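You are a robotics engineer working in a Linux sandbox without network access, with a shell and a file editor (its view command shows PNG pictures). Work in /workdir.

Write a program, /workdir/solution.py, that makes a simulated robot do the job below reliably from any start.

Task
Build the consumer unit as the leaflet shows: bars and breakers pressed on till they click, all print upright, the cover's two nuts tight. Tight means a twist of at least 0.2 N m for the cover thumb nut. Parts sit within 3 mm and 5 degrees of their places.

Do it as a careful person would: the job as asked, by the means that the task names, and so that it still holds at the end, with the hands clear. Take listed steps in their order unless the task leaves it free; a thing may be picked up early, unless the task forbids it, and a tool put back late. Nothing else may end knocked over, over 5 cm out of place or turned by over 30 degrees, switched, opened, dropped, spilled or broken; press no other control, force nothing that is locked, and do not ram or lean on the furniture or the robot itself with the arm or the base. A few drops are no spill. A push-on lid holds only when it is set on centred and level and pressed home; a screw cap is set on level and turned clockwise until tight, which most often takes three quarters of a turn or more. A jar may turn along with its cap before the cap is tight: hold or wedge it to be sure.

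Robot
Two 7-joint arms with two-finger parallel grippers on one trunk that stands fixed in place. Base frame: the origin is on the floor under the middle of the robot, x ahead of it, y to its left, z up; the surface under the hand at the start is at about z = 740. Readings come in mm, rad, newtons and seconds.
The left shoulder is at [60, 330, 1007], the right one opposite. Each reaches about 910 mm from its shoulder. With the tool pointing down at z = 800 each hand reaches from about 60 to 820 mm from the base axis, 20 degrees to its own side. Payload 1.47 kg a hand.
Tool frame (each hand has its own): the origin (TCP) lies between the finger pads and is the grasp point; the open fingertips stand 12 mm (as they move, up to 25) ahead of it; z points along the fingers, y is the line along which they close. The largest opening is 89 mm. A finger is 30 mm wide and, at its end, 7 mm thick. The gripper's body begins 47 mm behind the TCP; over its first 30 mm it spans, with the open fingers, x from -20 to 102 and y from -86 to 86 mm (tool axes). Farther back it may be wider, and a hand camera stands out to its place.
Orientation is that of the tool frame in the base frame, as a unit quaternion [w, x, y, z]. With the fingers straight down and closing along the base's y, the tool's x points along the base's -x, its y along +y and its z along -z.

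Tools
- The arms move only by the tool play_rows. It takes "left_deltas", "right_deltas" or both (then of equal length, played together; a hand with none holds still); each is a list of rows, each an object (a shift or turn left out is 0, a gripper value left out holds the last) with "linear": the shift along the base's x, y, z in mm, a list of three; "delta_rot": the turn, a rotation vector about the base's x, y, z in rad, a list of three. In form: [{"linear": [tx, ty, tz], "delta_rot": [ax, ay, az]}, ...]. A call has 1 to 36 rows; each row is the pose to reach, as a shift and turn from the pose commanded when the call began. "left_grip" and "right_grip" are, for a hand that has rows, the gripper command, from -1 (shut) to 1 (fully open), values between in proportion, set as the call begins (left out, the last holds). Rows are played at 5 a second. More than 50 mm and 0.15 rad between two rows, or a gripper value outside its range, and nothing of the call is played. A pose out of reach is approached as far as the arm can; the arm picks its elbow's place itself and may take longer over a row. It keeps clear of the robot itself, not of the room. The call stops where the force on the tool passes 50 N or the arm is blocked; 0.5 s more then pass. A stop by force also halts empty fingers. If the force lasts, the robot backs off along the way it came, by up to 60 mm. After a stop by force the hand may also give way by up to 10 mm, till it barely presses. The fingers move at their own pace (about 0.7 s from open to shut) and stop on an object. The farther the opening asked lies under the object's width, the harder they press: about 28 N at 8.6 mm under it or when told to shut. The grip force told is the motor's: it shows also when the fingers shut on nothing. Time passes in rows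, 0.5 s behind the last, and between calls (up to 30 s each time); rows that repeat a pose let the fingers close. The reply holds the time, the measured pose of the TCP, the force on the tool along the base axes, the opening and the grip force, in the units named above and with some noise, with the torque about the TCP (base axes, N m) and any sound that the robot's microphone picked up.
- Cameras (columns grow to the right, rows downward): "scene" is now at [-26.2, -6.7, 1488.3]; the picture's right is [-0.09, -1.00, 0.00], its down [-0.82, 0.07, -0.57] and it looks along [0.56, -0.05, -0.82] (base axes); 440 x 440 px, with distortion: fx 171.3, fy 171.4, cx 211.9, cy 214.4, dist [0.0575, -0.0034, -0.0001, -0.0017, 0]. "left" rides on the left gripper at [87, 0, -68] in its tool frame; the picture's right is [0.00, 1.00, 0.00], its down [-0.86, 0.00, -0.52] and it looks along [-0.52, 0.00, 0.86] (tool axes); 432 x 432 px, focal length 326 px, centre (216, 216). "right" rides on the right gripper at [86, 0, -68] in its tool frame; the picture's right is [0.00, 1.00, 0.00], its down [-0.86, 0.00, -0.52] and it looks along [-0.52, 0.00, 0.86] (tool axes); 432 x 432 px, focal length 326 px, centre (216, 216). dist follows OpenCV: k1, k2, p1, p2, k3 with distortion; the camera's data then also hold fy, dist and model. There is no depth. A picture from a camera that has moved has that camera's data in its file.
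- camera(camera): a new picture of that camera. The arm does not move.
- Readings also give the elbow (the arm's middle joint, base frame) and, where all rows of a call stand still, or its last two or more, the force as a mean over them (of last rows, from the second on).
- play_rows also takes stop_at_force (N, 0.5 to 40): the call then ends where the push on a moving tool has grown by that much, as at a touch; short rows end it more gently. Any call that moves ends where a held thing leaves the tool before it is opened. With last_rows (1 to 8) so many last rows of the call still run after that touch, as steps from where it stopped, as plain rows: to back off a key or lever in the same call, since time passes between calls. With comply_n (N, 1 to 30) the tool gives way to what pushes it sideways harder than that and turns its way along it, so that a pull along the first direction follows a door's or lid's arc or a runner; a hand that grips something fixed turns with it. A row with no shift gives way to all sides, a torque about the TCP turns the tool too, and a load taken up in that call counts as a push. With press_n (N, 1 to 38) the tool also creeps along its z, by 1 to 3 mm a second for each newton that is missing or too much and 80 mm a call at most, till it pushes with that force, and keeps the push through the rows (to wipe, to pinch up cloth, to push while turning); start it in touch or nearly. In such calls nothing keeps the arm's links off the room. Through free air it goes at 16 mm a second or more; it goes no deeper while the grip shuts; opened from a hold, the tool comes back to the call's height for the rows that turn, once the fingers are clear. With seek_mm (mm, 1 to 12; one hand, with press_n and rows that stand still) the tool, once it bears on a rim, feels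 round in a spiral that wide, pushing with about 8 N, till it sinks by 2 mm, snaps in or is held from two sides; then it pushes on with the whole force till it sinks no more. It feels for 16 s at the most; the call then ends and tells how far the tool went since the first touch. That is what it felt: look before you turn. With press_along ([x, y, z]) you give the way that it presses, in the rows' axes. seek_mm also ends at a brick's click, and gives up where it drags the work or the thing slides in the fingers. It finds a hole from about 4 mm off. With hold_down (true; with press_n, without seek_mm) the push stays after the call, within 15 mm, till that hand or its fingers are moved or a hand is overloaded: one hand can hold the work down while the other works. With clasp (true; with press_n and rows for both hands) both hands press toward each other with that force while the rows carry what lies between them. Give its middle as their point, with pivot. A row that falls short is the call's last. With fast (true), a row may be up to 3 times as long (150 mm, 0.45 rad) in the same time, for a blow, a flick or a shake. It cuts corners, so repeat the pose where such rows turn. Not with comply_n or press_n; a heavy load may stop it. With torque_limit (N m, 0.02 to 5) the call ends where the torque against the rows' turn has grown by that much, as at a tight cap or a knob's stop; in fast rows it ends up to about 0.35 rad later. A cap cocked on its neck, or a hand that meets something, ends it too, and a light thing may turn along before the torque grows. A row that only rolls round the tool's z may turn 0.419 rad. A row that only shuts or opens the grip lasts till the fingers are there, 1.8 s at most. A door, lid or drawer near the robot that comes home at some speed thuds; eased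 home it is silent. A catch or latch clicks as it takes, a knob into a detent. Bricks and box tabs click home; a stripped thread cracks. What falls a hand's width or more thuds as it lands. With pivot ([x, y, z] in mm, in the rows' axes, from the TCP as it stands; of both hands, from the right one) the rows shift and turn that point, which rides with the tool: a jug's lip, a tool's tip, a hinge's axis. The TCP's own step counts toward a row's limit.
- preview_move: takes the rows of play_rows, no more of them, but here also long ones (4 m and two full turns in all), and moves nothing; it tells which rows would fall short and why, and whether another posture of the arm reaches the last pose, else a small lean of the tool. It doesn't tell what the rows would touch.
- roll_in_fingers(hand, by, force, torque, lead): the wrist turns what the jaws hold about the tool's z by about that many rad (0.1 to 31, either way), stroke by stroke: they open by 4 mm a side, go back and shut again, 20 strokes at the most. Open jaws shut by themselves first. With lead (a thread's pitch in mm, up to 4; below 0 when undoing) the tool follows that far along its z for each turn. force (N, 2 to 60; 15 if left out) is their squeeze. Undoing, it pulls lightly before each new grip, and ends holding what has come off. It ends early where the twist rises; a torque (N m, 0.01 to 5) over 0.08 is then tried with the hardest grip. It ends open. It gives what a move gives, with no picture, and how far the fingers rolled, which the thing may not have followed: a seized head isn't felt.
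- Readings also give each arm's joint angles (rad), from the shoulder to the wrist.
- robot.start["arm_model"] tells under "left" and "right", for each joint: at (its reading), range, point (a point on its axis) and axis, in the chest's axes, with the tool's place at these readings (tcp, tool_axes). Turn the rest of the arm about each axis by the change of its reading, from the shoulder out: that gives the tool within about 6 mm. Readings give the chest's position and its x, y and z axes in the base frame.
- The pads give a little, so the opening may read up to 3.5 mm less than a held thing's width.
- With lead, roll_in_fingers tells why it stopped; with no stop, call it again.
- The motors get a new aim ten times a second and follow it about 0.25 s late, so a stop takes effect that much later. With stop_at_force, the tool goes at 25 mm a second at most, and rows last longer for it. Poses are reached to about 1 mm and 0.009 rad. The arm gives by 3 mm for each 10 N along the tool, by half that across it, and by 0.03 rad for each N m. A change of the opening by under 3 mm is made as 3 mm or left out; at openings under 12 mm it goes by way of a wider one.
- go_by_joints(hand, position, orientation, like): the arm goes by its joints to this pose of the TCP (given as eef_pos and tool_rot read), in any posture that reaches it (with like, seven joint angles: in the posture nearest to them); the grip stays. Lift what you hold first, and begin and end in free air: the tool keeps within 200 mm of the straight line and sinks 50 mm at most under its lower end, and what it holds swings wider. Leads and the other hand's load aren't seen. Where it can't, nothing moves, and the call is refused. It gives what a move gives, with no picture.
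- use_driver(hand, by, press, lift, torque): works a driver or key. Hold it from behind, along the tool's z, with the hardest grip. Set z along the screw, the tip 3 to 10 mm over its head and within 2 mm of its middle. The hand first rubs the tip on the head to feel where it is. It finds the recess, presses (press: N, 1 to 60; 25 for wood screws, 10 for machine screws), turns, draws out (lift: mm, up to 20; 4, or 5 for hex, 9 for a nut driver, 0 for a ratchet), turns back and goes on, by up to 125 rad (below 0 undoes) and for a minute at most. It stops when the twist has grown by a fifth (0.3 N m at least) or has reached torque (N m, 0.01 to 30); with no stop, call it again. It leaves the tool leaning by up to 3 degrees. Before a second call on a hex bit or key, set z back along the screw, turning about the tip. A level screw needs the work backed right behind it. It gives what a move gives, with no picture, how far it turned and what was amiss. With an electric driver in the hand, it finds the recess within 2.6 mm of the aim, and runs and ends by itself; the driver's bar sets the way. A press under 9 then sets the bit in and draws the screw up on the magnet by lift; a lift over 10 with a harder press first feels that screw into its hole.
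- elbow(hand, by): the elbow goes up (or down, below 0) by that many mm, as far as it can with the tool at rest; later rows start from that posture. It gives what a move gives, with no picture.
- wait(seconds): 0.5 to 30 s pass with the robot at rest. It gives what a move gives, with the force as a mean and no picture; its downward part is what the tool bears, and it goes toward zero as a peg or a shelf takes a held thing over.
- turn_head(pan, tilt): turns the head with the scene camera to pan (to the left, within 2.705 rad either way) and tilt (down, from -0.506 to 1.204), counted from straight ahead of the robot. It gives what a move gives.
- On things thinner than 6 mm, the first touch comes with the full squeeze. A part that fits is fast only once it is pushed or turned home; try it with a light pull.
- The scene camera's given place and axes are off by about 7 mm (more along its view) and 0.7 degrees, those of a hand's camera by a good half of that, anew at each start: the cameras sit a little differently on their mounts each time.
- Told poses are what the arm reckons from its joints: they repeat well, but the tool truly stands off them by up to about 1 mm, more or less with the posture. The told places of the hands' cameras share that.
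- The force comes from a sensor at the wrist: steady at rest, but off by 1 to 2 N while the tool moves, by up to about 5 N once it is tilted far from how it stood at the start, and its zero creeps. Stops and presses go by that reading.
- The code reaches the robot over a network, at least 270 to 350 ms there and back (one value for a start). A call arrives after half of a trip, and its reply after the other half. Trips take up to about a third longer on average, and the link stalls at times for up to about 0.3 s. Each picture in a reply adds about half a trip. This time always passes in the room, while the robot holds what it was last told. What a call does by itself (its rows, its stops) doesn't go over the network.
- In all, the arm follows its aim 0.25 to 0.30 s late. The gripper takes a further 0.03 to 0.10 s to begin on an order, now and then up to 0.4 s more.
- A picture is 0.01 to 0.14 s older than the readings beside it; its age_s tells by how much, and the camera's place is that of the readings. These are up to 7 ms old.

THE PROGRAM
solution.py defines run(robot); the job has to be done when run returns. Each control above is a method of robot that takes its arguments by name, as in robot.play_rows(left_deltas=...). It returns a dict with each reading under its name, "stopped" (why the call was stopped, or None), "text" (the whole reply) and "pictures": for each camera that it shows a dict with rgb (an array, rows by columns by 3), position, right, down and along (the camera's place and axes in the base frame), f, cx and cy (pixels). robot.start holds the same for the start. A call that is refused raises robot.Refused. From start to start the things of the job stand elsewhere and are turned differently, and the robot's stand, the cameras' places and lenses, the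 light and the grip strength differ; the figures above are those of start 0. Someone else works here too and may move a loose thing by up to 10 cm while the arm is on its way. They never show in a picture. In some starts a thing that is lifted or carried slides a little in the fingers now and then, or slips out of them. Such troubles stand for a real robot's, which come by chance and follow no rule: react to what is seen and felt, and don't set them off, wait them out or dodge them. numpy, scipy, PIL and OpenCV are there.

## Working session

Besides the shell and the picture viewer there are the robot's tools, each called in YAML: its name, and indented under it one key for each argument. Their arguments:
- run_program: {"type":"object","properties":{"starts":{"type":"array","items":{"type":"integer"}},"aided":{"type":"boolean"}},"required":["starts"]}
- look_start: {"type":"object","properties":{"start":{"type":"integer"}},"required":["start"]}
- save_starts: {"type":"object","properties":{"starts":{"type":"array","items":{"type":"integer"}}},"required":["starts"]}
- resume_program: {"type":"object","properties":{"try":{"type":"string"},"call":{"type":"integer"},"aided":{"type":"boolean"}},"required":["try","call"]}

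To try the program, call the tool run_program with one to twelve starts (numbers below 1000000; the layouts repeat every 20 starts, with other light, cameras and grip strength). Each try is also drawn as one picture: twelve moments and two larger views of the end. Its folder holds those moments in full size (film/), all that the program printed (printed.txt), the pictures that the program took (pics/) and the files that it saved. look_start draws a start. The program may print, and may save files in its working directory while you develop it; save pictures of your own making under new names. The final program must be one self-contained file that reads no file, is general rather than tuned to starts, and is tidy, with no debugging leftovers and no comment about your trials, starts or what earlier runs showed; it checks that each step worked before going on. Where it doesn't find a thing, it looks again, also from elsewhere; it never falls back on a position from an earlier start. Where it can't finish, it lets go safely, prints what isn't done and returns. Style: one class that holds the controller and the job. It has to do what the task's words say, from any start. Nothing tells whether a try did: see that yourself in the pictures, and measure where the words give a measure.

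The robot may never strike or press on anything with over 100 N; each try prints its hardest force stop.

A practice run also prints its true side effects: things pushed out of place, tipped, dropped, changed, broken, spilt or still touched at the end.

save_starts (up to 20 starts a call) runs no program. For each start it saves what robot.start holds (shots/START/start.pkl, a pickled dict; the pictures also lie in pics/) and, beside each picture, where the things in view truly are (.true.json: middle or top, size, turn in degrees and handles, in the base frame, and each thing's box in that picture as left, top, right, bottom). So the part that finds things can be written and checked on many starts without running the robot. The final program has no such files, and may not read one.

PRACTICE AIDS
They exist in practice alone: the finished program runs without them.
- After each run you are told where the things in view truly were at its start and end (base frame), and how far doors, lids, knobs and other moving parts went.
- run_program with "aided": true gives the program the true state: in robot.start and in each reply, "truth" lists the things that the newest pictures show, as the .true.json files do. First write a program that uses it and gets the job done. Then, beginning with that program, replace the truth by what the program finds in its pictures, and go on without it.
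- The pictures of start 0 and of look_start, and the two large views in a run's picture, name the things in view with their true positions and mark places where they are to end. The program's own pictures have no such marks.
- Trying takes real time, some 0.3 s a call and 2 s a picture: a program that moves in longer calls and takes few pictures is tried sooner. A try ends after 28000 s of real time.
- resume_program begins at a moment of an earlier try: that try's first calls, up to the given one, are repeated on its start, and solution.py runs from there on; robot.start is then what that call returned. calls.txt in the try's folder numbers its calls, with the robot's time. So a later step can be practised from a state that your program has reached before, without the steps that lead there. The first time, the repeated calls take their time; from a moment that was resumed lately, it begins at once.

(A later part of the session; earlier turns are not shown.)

View /workdir/runs/002_start1/pics/000_scene.png

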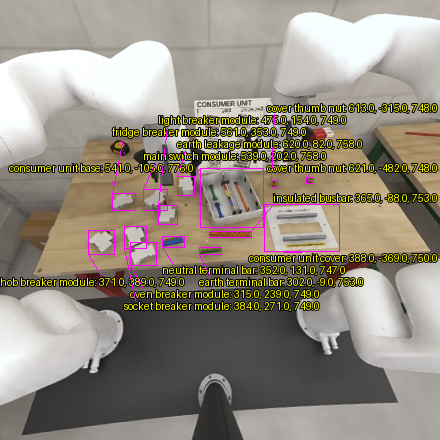

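View /workdir/runs/002_start1/pics/000_right.png

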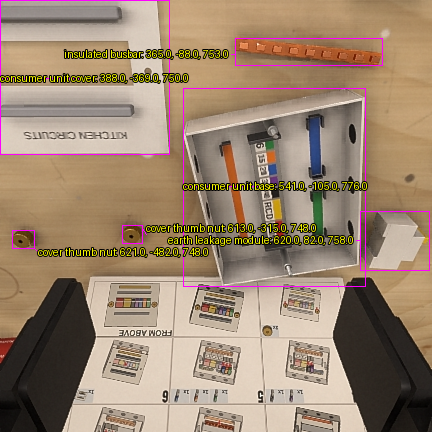

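View /workdir/runs/002_start1/pics/000_left.png

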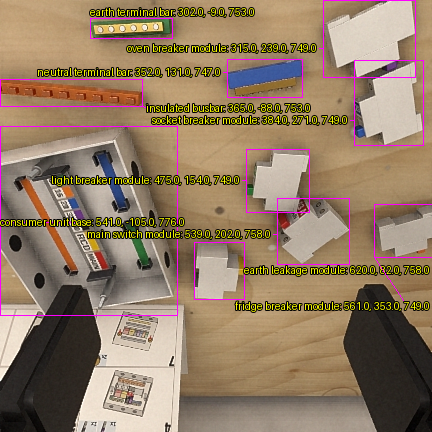

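```bash
cd /workdir; python3 -c "
import json
for s in range(20):
    d={}
    th=json.load(open(f'shots/{s}/pics/000_scene.true.json'))['things']
    print('start',s,len(th))
    for t in th:
        ex={k:v for k,v in t.items() if k not in ('name','centre','size','yaw','tilt','foot_top_z','box')}
        print('   %-24s'%t['name'],t['centre'],t['size'],t['yaw'],t['tilt'],t['foot_top_z'],ex if ex else '')
" | head -330
```

```text
start 0 14
   consumer unit base       [515.0, -100.0, 776.0] [236.0, 200.0, 73.0] -90.0 0 [740.0, 813.0] 
   consumer unit cover      [402.0, -367.0, 750.0] [236.0, 200.0, 21.0] 16.0 0 [740.0, 761.0] 
   neutral terminal bar     [290.0, -139.0, 747.0] [80.0, 14.0, 27.0] 89.0 90 [740.0, 754.0] 
   earth terminal bar       [351.0, -159.0, 747.0] [80.0, 14.0, 27.0] -29.0 90 [740.0, 754.0] 
   insulated busbar         [459.0, 127.0, 746.0] [160.0, 12.0, 27.0] -97.0 90 [740.0, 752.0] 
   main switch module       [308.0, 359.0, 758.0] [36.0, 80.0, 70.0] 178.0 90 [740.0, 776.0] 
   earth leakage module     [385.0, 202.0, 758.0] [36.0, 80.0, 70.0] -179.0 90 [740.0, 776.0] 
   hob breaker module       [563.0, 136.0, 749.0] [18.0, 80.0, 70.0] -36.0 90 [740.0, 758.0] 
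   oven breaker module      [478.0, 360.0, 749.0] [18.0, 80.0, 70.0] -93.0 90 [740.0, 758.0] 
   socket breaker module    [338.0, 81.0, 749.0] [18.0, 80.0, 70.0] -148.0 90 [740.0, 758.0] 
   fridge breaker module    [299.0, 181.0, 749.0] [18.0, 80.0, 70.0] -18.0 90 [740.0, 758.0] 
   light breaker module     [689.0, 16.0, 749.0] [18.0, 80.0, 70.0] 88.0 90 [740.0, 758.0] 
   cover thumb nut          [709.0, -295.0, 748.0] [27.0, 25.0, 16.0] -144.0 0 [740.0, 756.0] 
   cover thumb nut          [620.0, -461.0, 748.0] [27.0, 25.0, 16.0] -85.0 0 [740.0, 756.0] 
start 1 14
   consumer unit base       [541.0, -105.0, 776.0] [236.0, 200.0, 73.0] 12.0 0 [740.0, 813.0] 
   consumer unit cover      [388.0, -369.0, 750.0] [236.0, 200.0, 21.0] -90.0 0 [740.0, 761.0] 
   neutral terminal bar     [352.0, 131.0, 747.0] [80.0, 14.0, 27.0] 100.0 90 [740.0, 754.0] 
   earth terminal bar       [302.0, -9.0, 753.0] [80.0, 14.0, 27.0] -87.0 0 [740.0, 767.0] 
   insulated busbar         [365.0, -88.0, 753.0] [160.0, 12.0, 27.0] -95.0 0 [740.0, 767.0] 
   main switch module       [539.0, 202.0, 758.0] [36.0, 80.0, 70.0] -134.0 90 [740.0, 776.0] 
   earth leakage module     [620.0, 82.0, 758.0] [36.0, 80.0, 70.0] 86.0 90 [740.0, 776.0] 
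   hob breaker module       [371.0, 389.0, 749.0] [18.0, 80.0, 70.0] -39.0 90 [740.0, 758.0] 
   oven breaker module      [315.0, 239.0, 749.0] [18.0, 80.0, 70.0] 25.0 90 [740.0, 758.0] 
   socket breaker module    [384.0, 271.0, 749.0] [18.0, 80.0, 70.0] -65.0 90 [740.0, 758.0] 
   fridge breaker module    [561.0, 353.0, 749.0] [18.0, 80.0, 70.0] 22.0 90 [740.0, 758.0] 
   light breaker module     [475.0, 154.0, 749.0] [18.0, 80.0, 70.0] -88.0 90 [740.0, 758.0] 
   cover thumb nut          [621.0, -482.0, 748.0] [27.0, 25.0, 16.0] -55.0 0 [740.0, 756.0] 
   cover thumb nut          [613.0, -315.0, 748.0] [27.0, 25.0, 16.0] 42.0 0 [740.0, 756.0] 
start 2 15
   consumer unit base       [441.0, -100.0, 776.0] [236.0, 200.0, 73.0] -91.0 0 [740.0, 813.0] 
   consumer unit cover      [364.0, -413.0, 750.0] [236.0, 200.0, 21.0] -101.0 0 [740.0, 761.0] 
   neutral terminal bar     [288.0, -61.0, 747.0] [80.0, 14.0, 27.0] 87.0 90 [740.0, 754.0] 
   earth terminal bar       [247.0, 51.0, 747.0] [80.0, 14.0, 27.0] 129.0 90 [740.0, 754.0] 
   insulated busbar         [233.0, -123.0, 746.0] [160.0, 12.0, 27.0] 95.0 90 [740.0, 752.0] 
   main switch module       [378.0, 103.0, 758.0] [36.0, 80.0, 70.0] 102.0 90 [740.0, 776.0] 
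   earth leakage module     [421.0, 350.0, 758.0] [36.0, 80.0, 70.0] -159.0 90 [740.0, 776.0] 
   hob breaker module       [233.0, 230.0, 749.0] [18.0, 80.0, 70.0] -135.0 90 [740.0, 758.0] 
   oven breaker module      [434.0, 228.0, 749.0] [18.0, 80.0, 70.0] 128.0 90 [740.0, 758.0] 
   socket breaker module    [496.0, 106.0, 749.0] [18.0, 80.0, 70.0] -29.0 90 [740.0, 758.0] 
   fridge breaker module    [560.0, 220.0, 749.0] [18.0, 80.0, 70.0] -10.0 90 [740.0, 758.0] 
   light breaker module     [350.0, 231.0, 749.0] [18.0, 80.0, 70.0] 63.0 90 [740.0, 758.0] 
   cover thumb nut          [541.0, -303.0, 748.0] [27.0, 25.0, 16.0] 125.0 0 [740.0, 756.0] 
   cover thumb nut          [665.0, -326.0, 748.0] [27.0, 25.0, 16.0] 133.0 0 [740.0, 756.0] 
   leaflet                  [787.0, -47.0, 873.0] [420.0, 193.0, 265.0] -98.0 0 [740.0, 1005.0] 
start 3 15
   consumer unit base       [515.0, -100.0, 776.0] [236.0, 200.0, 73.0] -90.0 0 [740.0, 813.0] 
   consumer unit cover      [432.0, -394.0, 750.0] [236.0, 200.0, 21.0] -177.0 0 [740.0, 761.0] 
   neutral terminal bar     [317.0, -172.0, 747.0] [80.0, 14.0, 27.0] 60.0 90 [740.0, 754.0] 
   earth terminal bar       [306.0, 31.0, 747.0] [80.0, 14.0, 27.0] 100.0 90 [740.0, 754.0] 
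   insulated busbar         [383.0, -77.0, 746.0] [160.0, 12.0, 27.0] 92.0 90 [740.0, 752.0] 
   main switch module       [521.0, 89.0, 758.0] [36.0, 80.0, 70.0] -55.0 90 [740.0, 776.0] 
   earth leakage module     [418.0, 236.0, 758.0] [36.0, 80.0, 70.0] -91.0 90 [740.0, 776.0] 
   hob breaker module       [449.0, 381.0, 749.0] [18.0, 80.0, 70.0] 149.0 90 [740.0, 758.0] 
   oven breaker module      [627.0, 126.0, 749.0] [18.0, 80.0, 70.0] 135.0 90 [740.0, 758.0] 
   socket breaker module    [391.0, 155.0, 749.0] [18.0, 80.0, 70.0] -106.0 90 [740.0, 758.0] 
   fridge breaker module    [539.0, 252.0, 749.0] [18.0, 80.0, 70.0] -15.0 90 [740.0, 758.0] 
   light breaker module     [343.0, 376.0, 749.0] [18.0, 80.0, 70.0] -141.0 90 [740.0, 758.0] 
   cover thumb nut          [616.0, -406.0, 748.0] [27.0, 25.0, 16.0] -32.0 0 [740.0, 756.0] 
   cover thumb nut          [666.0, -112.0, 748.0] [27.0, 25.0, 16.0] 50.0 0 [740.0, 756.0] 
   leaflet                  [823.0, -117.0, 873.0] [420.0, 193.0, 265.0] -97.0 0 [740.0, 1005.0] 
start 4 15
   consumer unit base       [452.0, -6.0, 776.0] [236.0, 200.0, 73.0] -87.0 0 [740.0, 813.0] 
   consumer unit cover      [366.0, -365.0, 750.0] [236.0, 200.0, 21.0] 27.0 0 [740.0, 761.0] 
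   neutral terminal bar     [483.0, -178.0, 747.0] [80.0, 14.0, 27.0] 161.0 90 [740.0, 754.0] 
   earth terminal bar       [250.0, 93.0, 747.0] [80.0, 14.0, 27.0] -53.0 90 [740.0, 754.0] 
   insulated busbar         [323.0, 45.0, 753.0] [160.0, 12.0, 27.0] -89.0 0 [740.0, 767.0] 
   main switch module       [272.0, 221.0, 758.0] [36.0, 80.0, 70.0] 128.0 90 [740.0, 776.0] 
   earth leakage module     [613.0, -62.0, 758.0] [36.0, 80.0, 70.0] 155.0 90 [740.0, 776.0] 
   hob breaker module       [433.0, 405.0, 749.0] [18.0, 80.0, 70.0] -59.0 90 [740.0, 758.0] 
   oven breaker module      [614.0, 317.0, 749.0] [18.0, 80.0, 70.0] 31.0 90 [740.0, 758.0] 
   socket breaker module    [387.0, 228.0, 749.0] [18.0, 80.0, 70.0] 162.0 90 [740.0, 758.0] 
   fridge breaker module    [317.0, 501.0, 749.0] [18.0, 80.0, 70.0] 177.0 90 [740.0, 758.0] 
   light breaker module     [317.0, 376.0, 749.0] [18.0, 80.0, 70.0] 96.0 90 [740.0, 758.0] 
   cover thumb nut          [312.0, -181.0, 748.0] [27.0, 25.0, 16.0] 93.0 0 [740.0, 756.0] 
   cover thumb nut          [597.0, -273.0, 748.0] [27.0, 25.0, 16.0] 162.0 0 [740.0, 756.0] 
   leaflet                  [782.0, -37.0, 873.0] [420.0, 193.0, 265.0] -91.0 0 [740.0, 1005.0] 
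start 5 14
   consumer unit base       [556.0, -68.0, 776.0] [236.0, 200.0, 73.0] -86.0 0 [740.0, 813.0] 
   consumer unit cover      [478.0, -458.0, 750.0] [236.0, 200.0, 21.0] -8.0 0 [740.0, 761.0] 
   neutral terminal bar     [376.0, 94.0, 747.0] [80.0, 14.0, 27.0] 75.0 90 [740.0, 754.0] 
   earth terminal bar       [396.0, -261.0, 747.0] [80.0, 14.0, 27.0] -165.0 90 [740.0, 754.0] 
   insulated busbar         [382.0, -45.0, 753.0] [160.0, 12.0, 27.0] -103.0 0 [740.0, 767.0] 
   main switch module       [475.0, 130.0, 758.0] [36.0, 80.0, 70.0] -19.0 90 [740.0, 776.0] 
   earth leakage module     [713.0, 124.0, 758.0] [36.0, 80.0, 70.0] -179.0 90 [740.0, 776.0] 
   hob breaker module       [408.0, 429.0, 749.0] [18.0, 80.0, 70.0] 7.0 90 [740.0, 758.0] 
   oven breaker module      [340.0, 242.0, 749.0] [18.0, 80.0, 70.0] -178.0 90 [740.0, 758.0] 
   socket breaker module    [638.0, 240.0, 749.0] [18.0, 80.0, 70.0] -129.0 90 [740.0, 758.0] 
   fridge breaker module    [492.0, 281.0, 749.0] [18.0, 80.0, 70.0] -173.0 90 [740.0, 758.0] 
   light breaker module     [612.0, 126.0, 749.0] [18.0, 80.0, 70.0] -78.0 90 [740.0, 758.0] 
   cover thumb nut          [539.0, -282.0, 748.0] [27.0, 25.0, 16.0] -135.0 0 [740.0, 756.0] 
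   cover thumb nut          [700.0, -283.0, 748.0] [27.0, 25.0, 16.0] -1.0 0 [740.0, 756.0] 
start 6 15
   consumer unit base       [500.0, -24.0, 776.0] [236.0, 200.0, 73.0] -87.0 0 [740.0, 813.0] 
   consumer unit cover      [502.0, -381.0, 750.0] [236.0, 200.0, 21.0] -1.0 0 [740.0, 761.0] 
   neutral terminal bar     [350.0, -77.0, 747.0] [80.0, 14.0, 27.0] 87.0 90 [740.0, 754.0] 
   earth terminal bar       [342.0, 77.0, 747.0] [80.0, 14.0, 27.0] 62.0 90 [740.0, 754.0] 
   insulated busbar         [301.0, -163.0, 746.0] [160.0, 12.0, 27.0] -87.0 90 [740.0, 752.0] 
   main switch module       [593.0, 196.0, 758.0] [36.0, 80.0, 70.0] 69.0 90 [740.0, 776.0] 
   earth leakage module     [310.0, 229.0, 758.0] [36.0, 80.0, 70.0] -32.0 90 [740.0, 776.0] 
   hob breaker module       [481.0, 263.0, 749.0] [18.0, 80.0, 70.0] 180.0 90 [740.0, 758.0] 
   oven breaker module      [582.0, 336.0, 775.0] [18.0, 80.0, 70.0] 57.0 0 [740.0, 810.0] 
   socket breaker module    [444.0, 422.0, 749.0] [18.0, 80.0, 70.0] 98.0 90 [740.0, 758.0] 
   fridge breaker module    [450.0, 149.0, 749.0] [18.0, 80.0, 70.0] 94.0 90 [740.0, 758.0] 
   light breaker module     [646.0, -94.0, 749.0] [18.0, 80.0, 70.0] 178.0 90 [740.0, 758.0] 
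   cover thumb nut          [703.0, -277.0, 748.0] [27.0, 25.0, 16.0] -118.0 0 [740.0, 756.0] 
   cover thumb nut          [559.0, -235.0, 748.0] [27.0, 25.0, 16.0] 131.0 0 [740.0, 756.0] 
   leaflet                  [819.0, 3.0, 873.0] [420.0, 193.0, 265.0] -95.0 0 [740.0, 1005.0] 
start 7 15
   consumer unit base       [497.0, -136.0, 776.0] [236.0, 200.0, 73.0] 13.0 0 [740.0, 813.0] 
   consumer unit cover      [389.0, -435.0, 750.0] [236.0, 200.0, 21.0] -90.0 0 [740.0, 761.0] 
   neutral terminal bar     [254.0, -230.0, 747.0] [80.0, 14.0, 27.0] 83.0 90 [740.0, 754.0] 
   earth terminal bar       [272.0, -58.0, 747.0] [80.0, 14.0, 27.0] -89.0 90 [740.0, 754.0] 
   insulated busbar         [315.0, -202.0, 753.0] [160.0, 12.0, 27.0] -105.0 0 [740.0, 767.0] 
   main switch module       [361.0, 359.0, 758.0] [36.0, 80.0, 70.0] 27.0 90 [740.0, 776.0] 
   earth leakage module     [540.0, 256.0, 758.0] [36.0, 80.0, 70.0] -90.0 90 [740.0, 776.0] 
   hob breaker module       [237.0, 44.0, 749.0] [18.0, 80.0, 70.0] -144.0 90 [740.0, 758.0] 
   oven breaker module      [556.0, 81.0, 749.0] [18.0, 80.0, 70.0] -161.0 90 [740.0, 758.0] 
   socket breaker module    [308.0, 136.0, 749.0] [18.0, 80.0, 70.0] -65.0 90 [740.0, 758.0] 
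   fridge breaker module    [427.0, 158.0, 749.0] [18.0, 80.0, 70.0] -74.0 90 [740.0, 758.0] 
   light breaker module     [301.0, 246.0, 749.0] [18.0, 80.0, 70.0] 5.0 90 [740.0, 758.0] 
   cover thumb nut          [626.0, -332.0, 748.0] [27.0, 25.0, 16.0] 160.0 0 [740.0, 756.0] 
   cover thumb nut          [578.0, -400.0, 748.0] [27.0, 25.0, 16.0] -178.0 0 [740.0, 756.0] 
   leaflet                  [786.0, -62.0, 873.0] [420.0, 193.0, 265.0] -92.0 0 [740.0, 1005.0] 
start 8 14
   consumer unit base       [588.0, -51.0, 776.0] [236.0, 200.0, 73.0] -19.0 0 [740.0, 813.0] 
   consumer unit cover      [460.0, -373.0, 750.0] [236.0, 200.0, 21.0] -84.0 0 [740.0, 761.0] 
   neutral terminal bar     [351.0, -152.0, 747.0] [80.0, 14.0, 27.0] -75.0 90 [740.0, 754.0] 
   earth terminal bar       [355.0, 10.0, 747.0] [80.0, 14.0, 27.0] -137.0 90 [740.0, 754.0] 
   insulated busbar         [418.0, -50.0, 753.0] [160.0, 12.0, 27.0] -90.0 0 [740.0, 767.0] 
   main switch module       [372.0, 113.0, 758.0] [36.0, 80.0, 70.0] 109.0 90 [740.0, 776.0] 
   earth leakage module     [683.0, 165.0, 758.0] [36.0, 80.0, 70.0] -72.0 90 [740.0, 776.0] 
   hob breaker module       [608.0, 346.0, 749.0] [18.0, 80.0, 70.0] -141.0 90 [740.0, 758.0] 
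   oven breaker module      [515.0, 216.0, 749.0] [18.0, 80.0, 70.0] -155.0 90 [740.0, 758.0] 
   socket breaker module    [393.0, 214.0, 749.0] [18.0, 80.0, 70.0] -93.0 90 [740.0, 758.0] 
   fridge breaker module    [562.0, 129.0, 749.0] [18.0, 80.0, 70.0] -53.0 90 [740.0, 758.0] 
   light breaker module     [530.0, 468.0, 749.0] [18.0, 80.0, 70.0] 34.0 90 [740.0, 758.0] 
   cover thumb nut          [616.0, -305.0, 748.0] [27.0, 25.0, 16.0] -73.0 0 [740.0, 756.0] 
   cover thumb nut          [642.0, -232.0, 748.0] [27.0, 25.0, 16.0] -177.0 0 [740.0, 756.0] 
start 9 16
   consumer unit base       [498.0, -130.0, 776.0] [236.0, 200.0, 73.0] -97.0 0 [740.0, 813.0] 
   consumer unit cover      [401.0, -481.0, 750.0] [236.0, 200.0, 21.0] -160.0 0 [740.0, 761.0] 
   neutral terminal bar     [261.0, -269.0, 747.0] [80.0, 14.0, 27.0] 68.0 90 [740.0, 754.0] 
   earth terminal bar       [340.0, 33.0, 747.0] [80.0, 14.0, 27.0] -114.0 90 [740.0, 754.0] 
   insulated busbar         [529.0, 80.0, 746.0] [160.0, 12.0, 27.0] 175.0 90 [740.0, 752.0] 
   main switch module       [457.0, 182.0, 758.0] [36.0, 80.0, 70.0] -75.0 90 [740.0, 776.0] 
   earth leakage module     [591.0, 187.0, 758.0] [36.0, 80.0, 70.0] 105.0 90 [740.0, 776.0] 
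   hob breaker module       [261.0, 272.0, 749.0] [18.0, 80.0, 70.0] -27.0 90 [740.0, 758.0] 
   oven breaker module      [310.0, 143.0, 749.0] [18.0, 80.0, 70.0] -171.0 90 [740.0, 758.0] 
   socket breaker module    [559.0, 314.0, 749.0] [18.0, 80.0, 70.0] 160.0 90 [740.0, 758.0] 
   fridge breaker module    [296.0, -69.0, 749.0] [18.0, 80.0, 70.0] -83.0 90 [740.0, 758.0] 
   light breaker module     [378.0, 341.0, 749.0] [18.0, 80.0, 70.0] -164.0 90 [740.0, 758.0] 
   cover thumb nut          [330.0, -258.0, 748.0] [27.0, 25.0, 16.0] 53.0 0 [740.0, 756.0] 
   cover thumb nut          [670.0, -400.0, 748.0] [27.0, 25.0, 16.0] -152.0 0 [740.0, 756.0] 
   leaflet                  [755.0, -78.0, 873.0] [420.0, 193.0, 265.0] -89.0 0 [740.0, 1005.0] 
   tape measure             [838.0, 408.0, 757.0] [86.0, 64.0, 34.0] -120.0 0 [740.0, 774.0] 
start 10 15
   consumer unit base       [453.0, -122.0, 776.0] [236.0, 200.0, 73.0] -83.0 0 [740.0, 813.0] 
   consumer unit cover      [406.0, -458.0, 750.0] [236.0, 200.0, 21.0] -63.0 0 [740.0, 761.0] 
   neutral terminal bar     [473.0, 70.0, 747.0] [80.0, 14.0, 27.0] -111.0 90 [740.0, 754.0] 
   earth terminal bar       [266.0, 93.0, 747.0] [80.0, 14.0, 27.0] -66.0 90 [740.0, 754.0] 
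   insulated busbar         [292.0, -158.0, 753.0] [160.0, 12.0, 27.0] -92.0 0 [740.0, 767.0] 
   main switch module       [469.0, 228.0, 758.0] [36.0, 80.0, 70.0] -150.0 90 [740.0, 776.0] 
   earth leakage module     [568.0, 75.0, 758.0] [36.0, 80.0, 70.0] 163.0 90 [740.0, 776.0] 
   hob breaker module       [223.0, 208.0, 749.0] [18.0, 80.0, 70.0] -178.0 90 [740.0, 758.0] 
   oven breaker module      [375.0, 87.0, 749.0] [18.0, 80.0, 70.0] 135.0 90 [740.0, 758.0] 
   socket breaker module    [326.0, 245.0, 775.0] [18.0, 80.0, 70.0] -154.0 0 [740.0, 810.0] 
   fridge breaker module    [338.0, 354.0, 749.0] [18.0, 80.0, 70.0] -67.0 90 [740.0, 758.0] 
   light breaker module     [614.0, 191.0, 749.0] [18.0, 80.0, 70.0] 16.0 90 [740.0, 758.0] 
   cover thumb nut          [579.0, -309.0, 748.0] [27.0, 25.0, 16.0] 6.0 0 [740.0, 756.0] 
   cover thumb nut          [714.0, -417.0, 748.0] [27.0, 25.0, 16.0] 55.0 0 [740.0, 756.0] 
   leaflet                  [786.0, -105.0, 873.0] [420.0, 193.0, 265.0] -98.0 0 [740.0, 1005.0] 
start 11 15
   consumer unit base       [552.0, -165.0, 776.0] [236.0, 200.0, 73.0] -74.0 0 [740.0, 813.0] 
   consumer unit cover      [433.0, -463.0, 750.0] [236.0, 200.0, 21.0] 80.0 0 [740.0, 761.0] 
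   neutral terminal bar     [292.0, -191.0, 747.0] [80.0, 14.0, 27.0] -105.0 90 [740.0, 754.0] 
   earth terminal bar       [319.0, -93.0, 753.0] [80.0, 14.0, 27.0] -85.0 0 [740.0, 767.0] 
   insulated busbar         [352.0, -162.0, 753.0] [160.0, 12.0, 27.0] -89.0 0 [740.0, 767.0] 
   main switch module       [354.0, 124.0, 758.0] [36.0, 80.0, 70.0] 24.0 90 [740.0, 776.0] 
   earth leakage module     [547.0, 286.0, 758.0] [36.0, 80.0, 70.0] 73.0 90 [740.0, 776.0] 
   hob breaker module       [521.0, 59.0, 749.0] [18.0, 80.0, 70.0] 128.0 90 [740.0, 758.0] 
   oven breaker module      [333.0, -9.0, 749.0] [18.0, 80.0, 70.0] 75.0 90 [740.0, 758.0] 
   socket breaker module    [282.0, 94.0, 749.0] [18.0, 80.0, 70.0] -160.0 90 [740.0, 758.0] 
   fridge breaker module    [327.0, 332.0, 749.0] [18.0, 80.0, 70.0] -163.0 90 [740.0, 758.0] 
   light breaker module     [665.0, 92.0, 749.0] [18.0, 80.0, 70.0] -7.0 90 [740.0, 758.0] 
   cover thumb nut          [632.0, -357.0, 748.0] [27.0, 25.0, 16.0] -154.0 0 [740.0, 756.0] 
   cover thumb nut          [363.0, -294.0, 748.0] [27.0, 25.0, 16.0] -154.0 0 [740.0, 756.0] 
   leaflet                  [823.0, -217.0, 873.0] [420.0, 193.0, 265.0] -86.0 0 [740.0, 1005.0] 
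start 12 15
   consumer unit base       [527.0, -177.0, 776.0] [236.0, 200.0, 73.0] -88.0 0 [740.0, 813.0] 
   consumer unit cover      [427.0, -478.0, 750.0] [236.0, 200.0, 21.0] -32.0 0 [740.0, 761.0] 
   neutral terminal bar     [317.0, -229.0, 747.0] [80.0, 14.0, 27.0] 145.0 90 [740.0, 754.0] 
   earth terminal bar       [363.0, -53.0, 747.0] [80.0, 14.0, 27.0] -138.0 90 [740.0, 754.0] 
   insulated busbar         [278.0, -20.0, 746.0] [160.0, 12.0, 27.0] -88.0 90 [740.0, 752.0] 
   main switch module       [593.0, 304.0, 758.0] [36.0, 80.0, 70.0] -160.0 90 [740.0, 776.0] 
   earth leakage module     [615.0, 23.0, 758.0] [36.0, 80.0, 70.0] -7.0 90 [740.0, 776.0] 
   hob breaker module       [545.0, 148.0, 749.0] [18.0, 80.0, 70.0] 84.0 90 [740.0, 758.0] 
   oven breaker module      [396.0, 98.0, 749.0] [18.0, 80.0, 70.0] 61.0 90 [740.0, 758.0] 
   socket breaker module    [390.0, 358.0, 749.0] [18.0, 80.0, 70.0] 148.0 90 [740.0, 758.0] 
   fridge breaker module    [330.0, -138.0, 749.0] [18.0, 80.0, 70.0] 82.0 90 [740.0, 758.0] 
   light breaker module     [363.0, 221.0, 749.0] [18.0, 80.0, 70.0] -137.0 90 [740.0, 758.0] 
   cover thumb nut          [673.0, -320.0, 748.0] [27.0, 25.0, 16.0] -92.0 0 [740.0, 756.0] 
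   cover thumb nut          [633.0, -455.0, 748.0] [27.0, 25.0, 16.0] -39.0 0 [740.0, 756.0] 
   leaflet                  [823.0, -225.0, 873.0] [420.0, 193.0, 265.0] -83.0 0 [740.0, 1005.0] 
start 13 13
   consumer unit base       [695.0, -109.0, 776.0] [236.0, 200.0, 73.0] 98.0 0 [740.0, 813.0] 
   consumer unit cover      [571.0, -390.0, 750.0] [236.0, 200.0, 21.0] -83.0 0 [740.0, 761.0] 
   neutral terminal bar     [510.0, -163.0, 747.0] [80.0, 14.0, 27.0] 62.0 90 [740.0, 754.0] 
   earth terminal bar       [482.0, 250.0, 747.0] [80.0, 14.0, 27.0] -164.0 90 [740.0, 754.0] 
   insulated busbar         [683.0, 194.0, 746.0] [160.0, 12.0, 27.0] -156.0 90 [740.0, 752.0] 
   main switch module       [752.0, 94.0, 758.0] [36.0, 80.0, 70.0] 87.0 90 [740.0, 776.0] 
   earth leakage module     [613.0, 85.0, 758.0] [36.0, 80.0, 70.0] -80.0 90 [740.0, 776.0] 
   hob breaker module       [449.0, 28.0, 749.0] [18.0, 80.0, 70.0] 158.0 90 [740.0, 758.0] 
   oven breaker module      [832.0, 215.0, 749.0] [18.0, 80.0, 70.0] -102.0 90 [740.0, 758.0] 
   socket breaker module    [570.0, 447.0, 749.0] [18.0, 80.0, 70.0] -60.0 90 [740.0, 758.0] 
   fridge breaker module    [470.0, 141.0, 749.0] [18.0, 80.0, 70.0] -87.0 90 [740.0, 758.0] 
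   light breaker module     [565.0, 373.0, 749.0] [18.0, 80.0, 70.0] -60.0 90 [740.0, 758.0] 
   cover thumb nut          [841.0, -293.0, 748.0] [27.0, 25.0, 16.0] -69.0 0 [740.0, 756.0] 
start 14 14
   consumer unit base       [552.0, -120.0, 776.0] [236.0, 200.0, 73.0] -92.0 0 [740.0, 813.0] 
   consumer unit cover      [490.0, -417.0, 750.0] [236.0, 200.0, 21.0] -134.0 0 [740.0, 761.0] 
   neutral terminal bar     [355.0, -206.0, 747.0] [80.0, 14.0, 27.0] -16.0 90 [740.0, 754.0] 
   earth terminal bar       [390.0, 11.0, 747.0] [80.0, 14.0, 27.0] -176.0 90 [740.0, 754.0] 
   insulated busbar         [418.0, -100.0, 753.0] [160.0, 12.0, 27.0] -90.0 0 [740.0, 767.0] 
   main switch module       [644.0, 58.0, 758.0] [36.0, 80.0, 70.0] 83.0 90 [740.0, 776.0] 
   earth leakage module     [365.0, 249.0, 758.0] [36.0, 80.0, 70.0] 7.0 90 [740.0, 776.0] 
   hob breaker module       [419.0, 123.0, 749.0] [18.0, 80.0, 70.0] 121.0 90 [740.0, 758.0] 
   oven breaker module      [658.0, 176.0, 749.0] [18.0, 80.0, 70.0] -26.0 90 [740.0, 758.0] 
   socket breaker module    [540.0, 148.0, 749.0] [18.0, 80.0, 70.0] -134.0 90 [740.0, 758.0] 
   fridge breaker module    [344.0, -76.0, 749.0] [18.0, 80.0, 70.0] 134.0 90 [740.0, 758.0] 
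   light breaker module     [526.0, 363.0, 749.0] [18.0, 80.0, 70.0] 118.0 90 [740.0, 758.0] 
   cover thumb nut          [772.0, -380.0, 748.0] [27.0, 25.0, 16.0] -14.0 0 [740.0, 756.0] 
   cover thumb nut          [707.0, -44.0, 748.0] [27.0, 25.0, 16.0] -137.0 0 [740.0, 756.0] 
start 15 14
   consumer unit base       [515.0, -7.0, 776.0] [236.0, 200.0, 73.0] -89.0 0 [740.0, 813.0] 
   consumer unit cover      [468.0, -290.0, 750.0] [236.0, 200.0, 21.0] -86.0 0 [740.0, 761.0] 
   neutral terminal bar     [321.0, -127.0, 747.0] [80.0, 14.0, 27.0] -76.0 90 [740.0, 754.0] 
   earth terminal bar       [540.0, 143.0, 747.0] [80.0, 14.0, 27.0] 180.0 90 [740.0, 754.0] 
   insulated busbar         [372.0, 224.0, 746.0] [160.0, 12.0, 27.0] 86.0 90 [740.0, 752.0] 
   main switch module       [344.0, 475.0, 758.0] [36.0, 80.0, 70.0] -92.0 90 [740.0, 776.0] 
   earth leakage module     [567.0, 493.0, 758.0] [36.0, 80.0, 70.0] -168.0 90 [740.0, 776.0] 
   hob breaker module       [543.0, 229.0, 749.0] [18.0, 80.0, 70.0] -1.0 90 [740.0, 758.0] 
   oven breaker module      [288.0, 254.0, 749.0] [18.0, 80.0, 70.0] -161.0 90 [740.0, 758.0] 
   socket breaker module    [595.0, 341.0, 749.0] [18.0, 80.0, 70.0] -130.0 90 [740.0, 758.0] 
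   fridge breaker module    [443.0, 226.0, 749.0] [18.0, 80.0, 70.0] -170.0 90 [740.0, 758.0] 
   light breaker module     [286.0, 376.0, 749.0] [18.0, 80.0, 70.0] -132.0 90 [740.0, 758.0] 
   cover thumb nut          [652.0, 50.0, 748.0] [27.0, 25.0, 16.0] -102.0 0 [740.0, 756.0] 
   cover thumb nut          [691.0, -185.0, 748.0] [27.0, 25.0, 16.0] 172.0 0 [740.0, 756.0] 
start 16 14
   consumer unit base       [465.0, -200.0, 776.0] [236.0, 200.0, 73.0] -90.0 0 [740.0, 813.0] 
   consumer unit cover      [470.0, -591.0, 750.0] [236.0, 200.0, 21.0] 124.0 0 [740.0, 761.0] 
   neutral terminal bar     [285.0, -371.0, 747.0] [80.0, 14.0, 27.0] -134.0 90 [740.0, 754.0] 
   earth terminal bar       [302.0, -111.0, 747.0] [80.0, 14.0, 27.0] 60.0 90 [740.0, 754.0] 
   insulated busbar         [551.0, -21.0, 746.0] [160.0, 12.0, 27.0] 180.0 90 [740.0, 752.0] 
   main switch module       [623.0, 152.0, 758.0] [36.0, 80.0, 70.0] -37.0 90 [740.0, 776.0] 
   earth leakage module     [321.0, -221.0, 758.0] [36.0, 80.0, 70.0] 85.0 90 [740.0, 776.0] 
   hob breaker module       [477.0, 236.0, 749.0] [18.0, 80.0, 70.0] 143.0 90 [740.0, 758.0] 
   oven breaker module      [228.0, 69.0, 749.0] [18.0, 80.0, 70.0] 146.0 90 [740.0, 758.0] 
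   socket breaker module    [254.0, 229.0, 749.0] [18.0, 80.0, 70.0] 5.0 90 [740.0, 758.0] 
   fridge breaker module    [392.0, 280.0, 775.0] [18.0, 80.0, 70.0] 1.0 0 [740.0, 810.0] 
   light breaker module     [375.0, 52.0, 749.0] [18.0, 80.0, 70.0] 82.0 90 [740.0, 758.0] 
   cover thumb nut          [627.0, -220.0, 748.0] [27.0, 25.0, 16.0] 159.0 0 [740.0, 756.0] 
   cover thumb nut          [557.0, -400.0, 748.0] [27.0, 25.0, 16.0] -54.0 0 [740.0, 756.0] 
start 17 15
   consumer unit base       [515.0, -100.0, 776.0] [236.0, 200.0, 73.0] -90.0 0 [740.0, 813.0] 
   consumer unit cover      [469.0, -420.0, 750.0] [236.0, 200.0, 21.0] 94.0 0 [740.0, 761.0] 
   neutral terminal bar     [327.0, 100.0, 747.0] [80.0, 14.0, 27.0] -92.0 90 [740.0, 754.0] 
   earth terminal bar       [368.0, -223.0, 747.0] [80.0, 14.0, 27.0] -70.0 90 [740.0, 754.0] 
   insulated busbar         [343.0, -38.0, 746.0] [160.0, 12.0, 27.0] -102.0 90 [740.0, 752.0] 
   main switch module       [401.0, 145.0, 758.0] [36.0, 80.0, 70.0] -89.0 90 [740.0, 776.0] 
   earth leakage module     [618.0, 169.0, 758.0] [36.0, 80.0, 70.0] -138.0 90 [740.0, 776.0] 
   hob breaker module       [268.0, 100.0, 749.0] [18.0, 80.0, 70.0] 160.0 90 [740.0, 758.0] 
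   oven breaker module      [291.0, 205.0, 749.0] [18.0, 80.0, 70.0] 113.0 90 [740.0, 758.0] 
   socket breaker module    [318.0, 291.0, 749.0] [18.0, 80.0, 70.0] -56.0 90 [740.0, 758.0] 
   fridge breaker module    [480.0, 267.0, 775.0] [18.0, 80.0, 70.0] 52.0 0 [740.0, 810.0] 
   light breaker module     [339.0, 396.0, 749.0] [18.0, 80.0, 70.0] -80.0 90 [740.0, 758.0] 
   cover thumb nut          [681.0, -157.0, 748.0] [27.0, 25.0, 16.0] -99.0 0 [740.0, 756.0] 
   cover thumb nut          [663.0, 6.0, 748.0] [27.0, 25.0, 16.0] -10.0 0 [740.0, 756.0] 
   leaflet                  [838.0, -147.0, 873.0] [420.0, 193.0, 265.0] -84.0 0 [740.0, 1005.0] 
start 18 14
   consumer unit base       [511.0, -26.0, 776.0] [236.0, 200.0, 73.0] -91.0 0 [740.0, 813.0] 
   consumer unit cover      [406.0, -348.0, 750.0] [236.0, 200.0, 21.0] -174.0 0 [740.0, 761.0] 
   neutral terminal bar     [362.0, -117.0, 747.0] [80.0, 14.0, 27.0] 76.0 90 [740.0, 754.0] 
   earth terminal bar       [306.0, 92.0, 747.0] [80.0, 14.0, 27.0] 80.0 90 [740.0, 754.0] 
   insulated busbar         [350.0, 148.0, 746.0] [160.0, 12.0, 27.0] 91.0 90 [740.0, 752.0] 
   main switch module       [594.0, 442.0, 758.0] [36.0, 80.0, 70.0] 68.0 90 [740.0, 776.0] 
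   earth leakage module     [669.0, 6.0, 758.0] [36.0, 80.0, 70.0] -171.0 90 [740.0, 776.0] 
   hob breaker module       [448.0, 381.0, 749.0] [18.0, 80.0, 70.0] -149.0 90 [740.0, 758.0] 
   oven breaker module      [640.0, 193.0, 749.0] [18.0, 80.0, 70.0] -22.0 90 [740.0, 758.0] 
   socket breaker module    [329.0, 430.0, 749.0] [18.0, 80.0, 70.0] -80.0 90 [740.0, 758.0] 
   fridge breaker module    [428.0, 156.0, 749.0] [18.0, 80.0, 70.0] 10.0 90 [740.0, 758.0] 
   light breaker module     [523.0, 268.0, 749.0] [18.0, 80.0, 70.0] -87.0 90 [740.0, 758.0] 
   cover thumb nut          [685.0, -243.0, 748.0] [27.0, 25.0, 16.0] 65.0 0 [740.0, 756.0] 
   cover thumb nut          [657.0, -142.0, 748.0] [27.0, 25.0, 16.0] 87.0 0 [740.0, 756.0] 
start 19 14
   consumer unit base       [534.0, -16.0, 776.0] [236.0, 200.0, 73.0] -164.0 0 [740.0, 813.0] 
   consumer unit cover      [455.0, -332.0, 750.0] [236.0, 200.0, 21.0] -78.0 0 [740.0, 761.0] 
   neutral terminal bar     [326.0, -129.0, 747.0] [80.0, 14.0, 27.0] 97.0 90 [740.0, 754.0] 
   earth terminal bar       [303.0, 45.0, 747.0] [80.0, 14.0, 27.0] 7.0 90 [740.0, 754.0] 
   insulated busbar         [368.0, -4.0, 753.0] [160.0, 12.0, 27.0] -89.0 0 [740.0, 767.0] 
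   main switch module       [302.0, 143.0, 758.0] [36.0, 80.0, 70.0] 170.0 90 [740.0, 776.0] 
   earth leakage module     [548.0, 217.0, 758.0] [36.0, 80.0, 70.0] 1.0 90 [740.0, 776.0] 
   hob breaker module       [634.0, 338.0, 749.0] [18.0, 80.0, 70.0] 169.0 90 [740.0, 758.0] 
   oven breaker module      [415.0, 277.0, 749.0] [18.0, 80.0, 70.0] -60.0 90 [740.0, 758.0] 
   socket breaker module    [432.0, 389.0, 749.0] [18.0, 80.0, 70.0] -58.0 90 [740.0, 758.0] 
   fridge breaker module    [415.0, 210.0, 749.0] [18.0, 80.0, 70.0] 143.0 90 [740.0, 758.0] 
   light breaker module     [295.0, 401.0, 749.0] [18.0, 80.0, 70.0] 137.0 90 [740.0, 758.0] 
   cover thumb nut          [291.0, -326.0, 748.0] [27.0, 25.0, 16.0] -38.0 0 [740.0, 756.0] 
   cover thumb nut          [611.0, -210.0, 748.0] [27.0, 25.0, 16.0] 116.0 0 [740.0, 756.0] 
```

```bash
cd /workdir; mkdir -p v; python3 -c "
import cv2,numpy as np
for k in range(2):
    ims=[]
    for s in range(k*10,k*10+10):
        im=cv2.imread(f'shots/{s}/pics/000_scene.png')[90:290,30:380]
        im=cv2.resize(im,None,fx=1.9,fy=1.9,interpolation=cv2.INTER_CUBIC)
        cv2.putText(im,str(s),(5,25),0,0.8,(0,0,255),2)
        ims.append(im)
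    cv2.imwrite(f'v/scenes{k}.png',np.vstack([np.hstack(ims[i*2:i*2+2]) for i in range(5)]))
"
```

```text
(no output)
```

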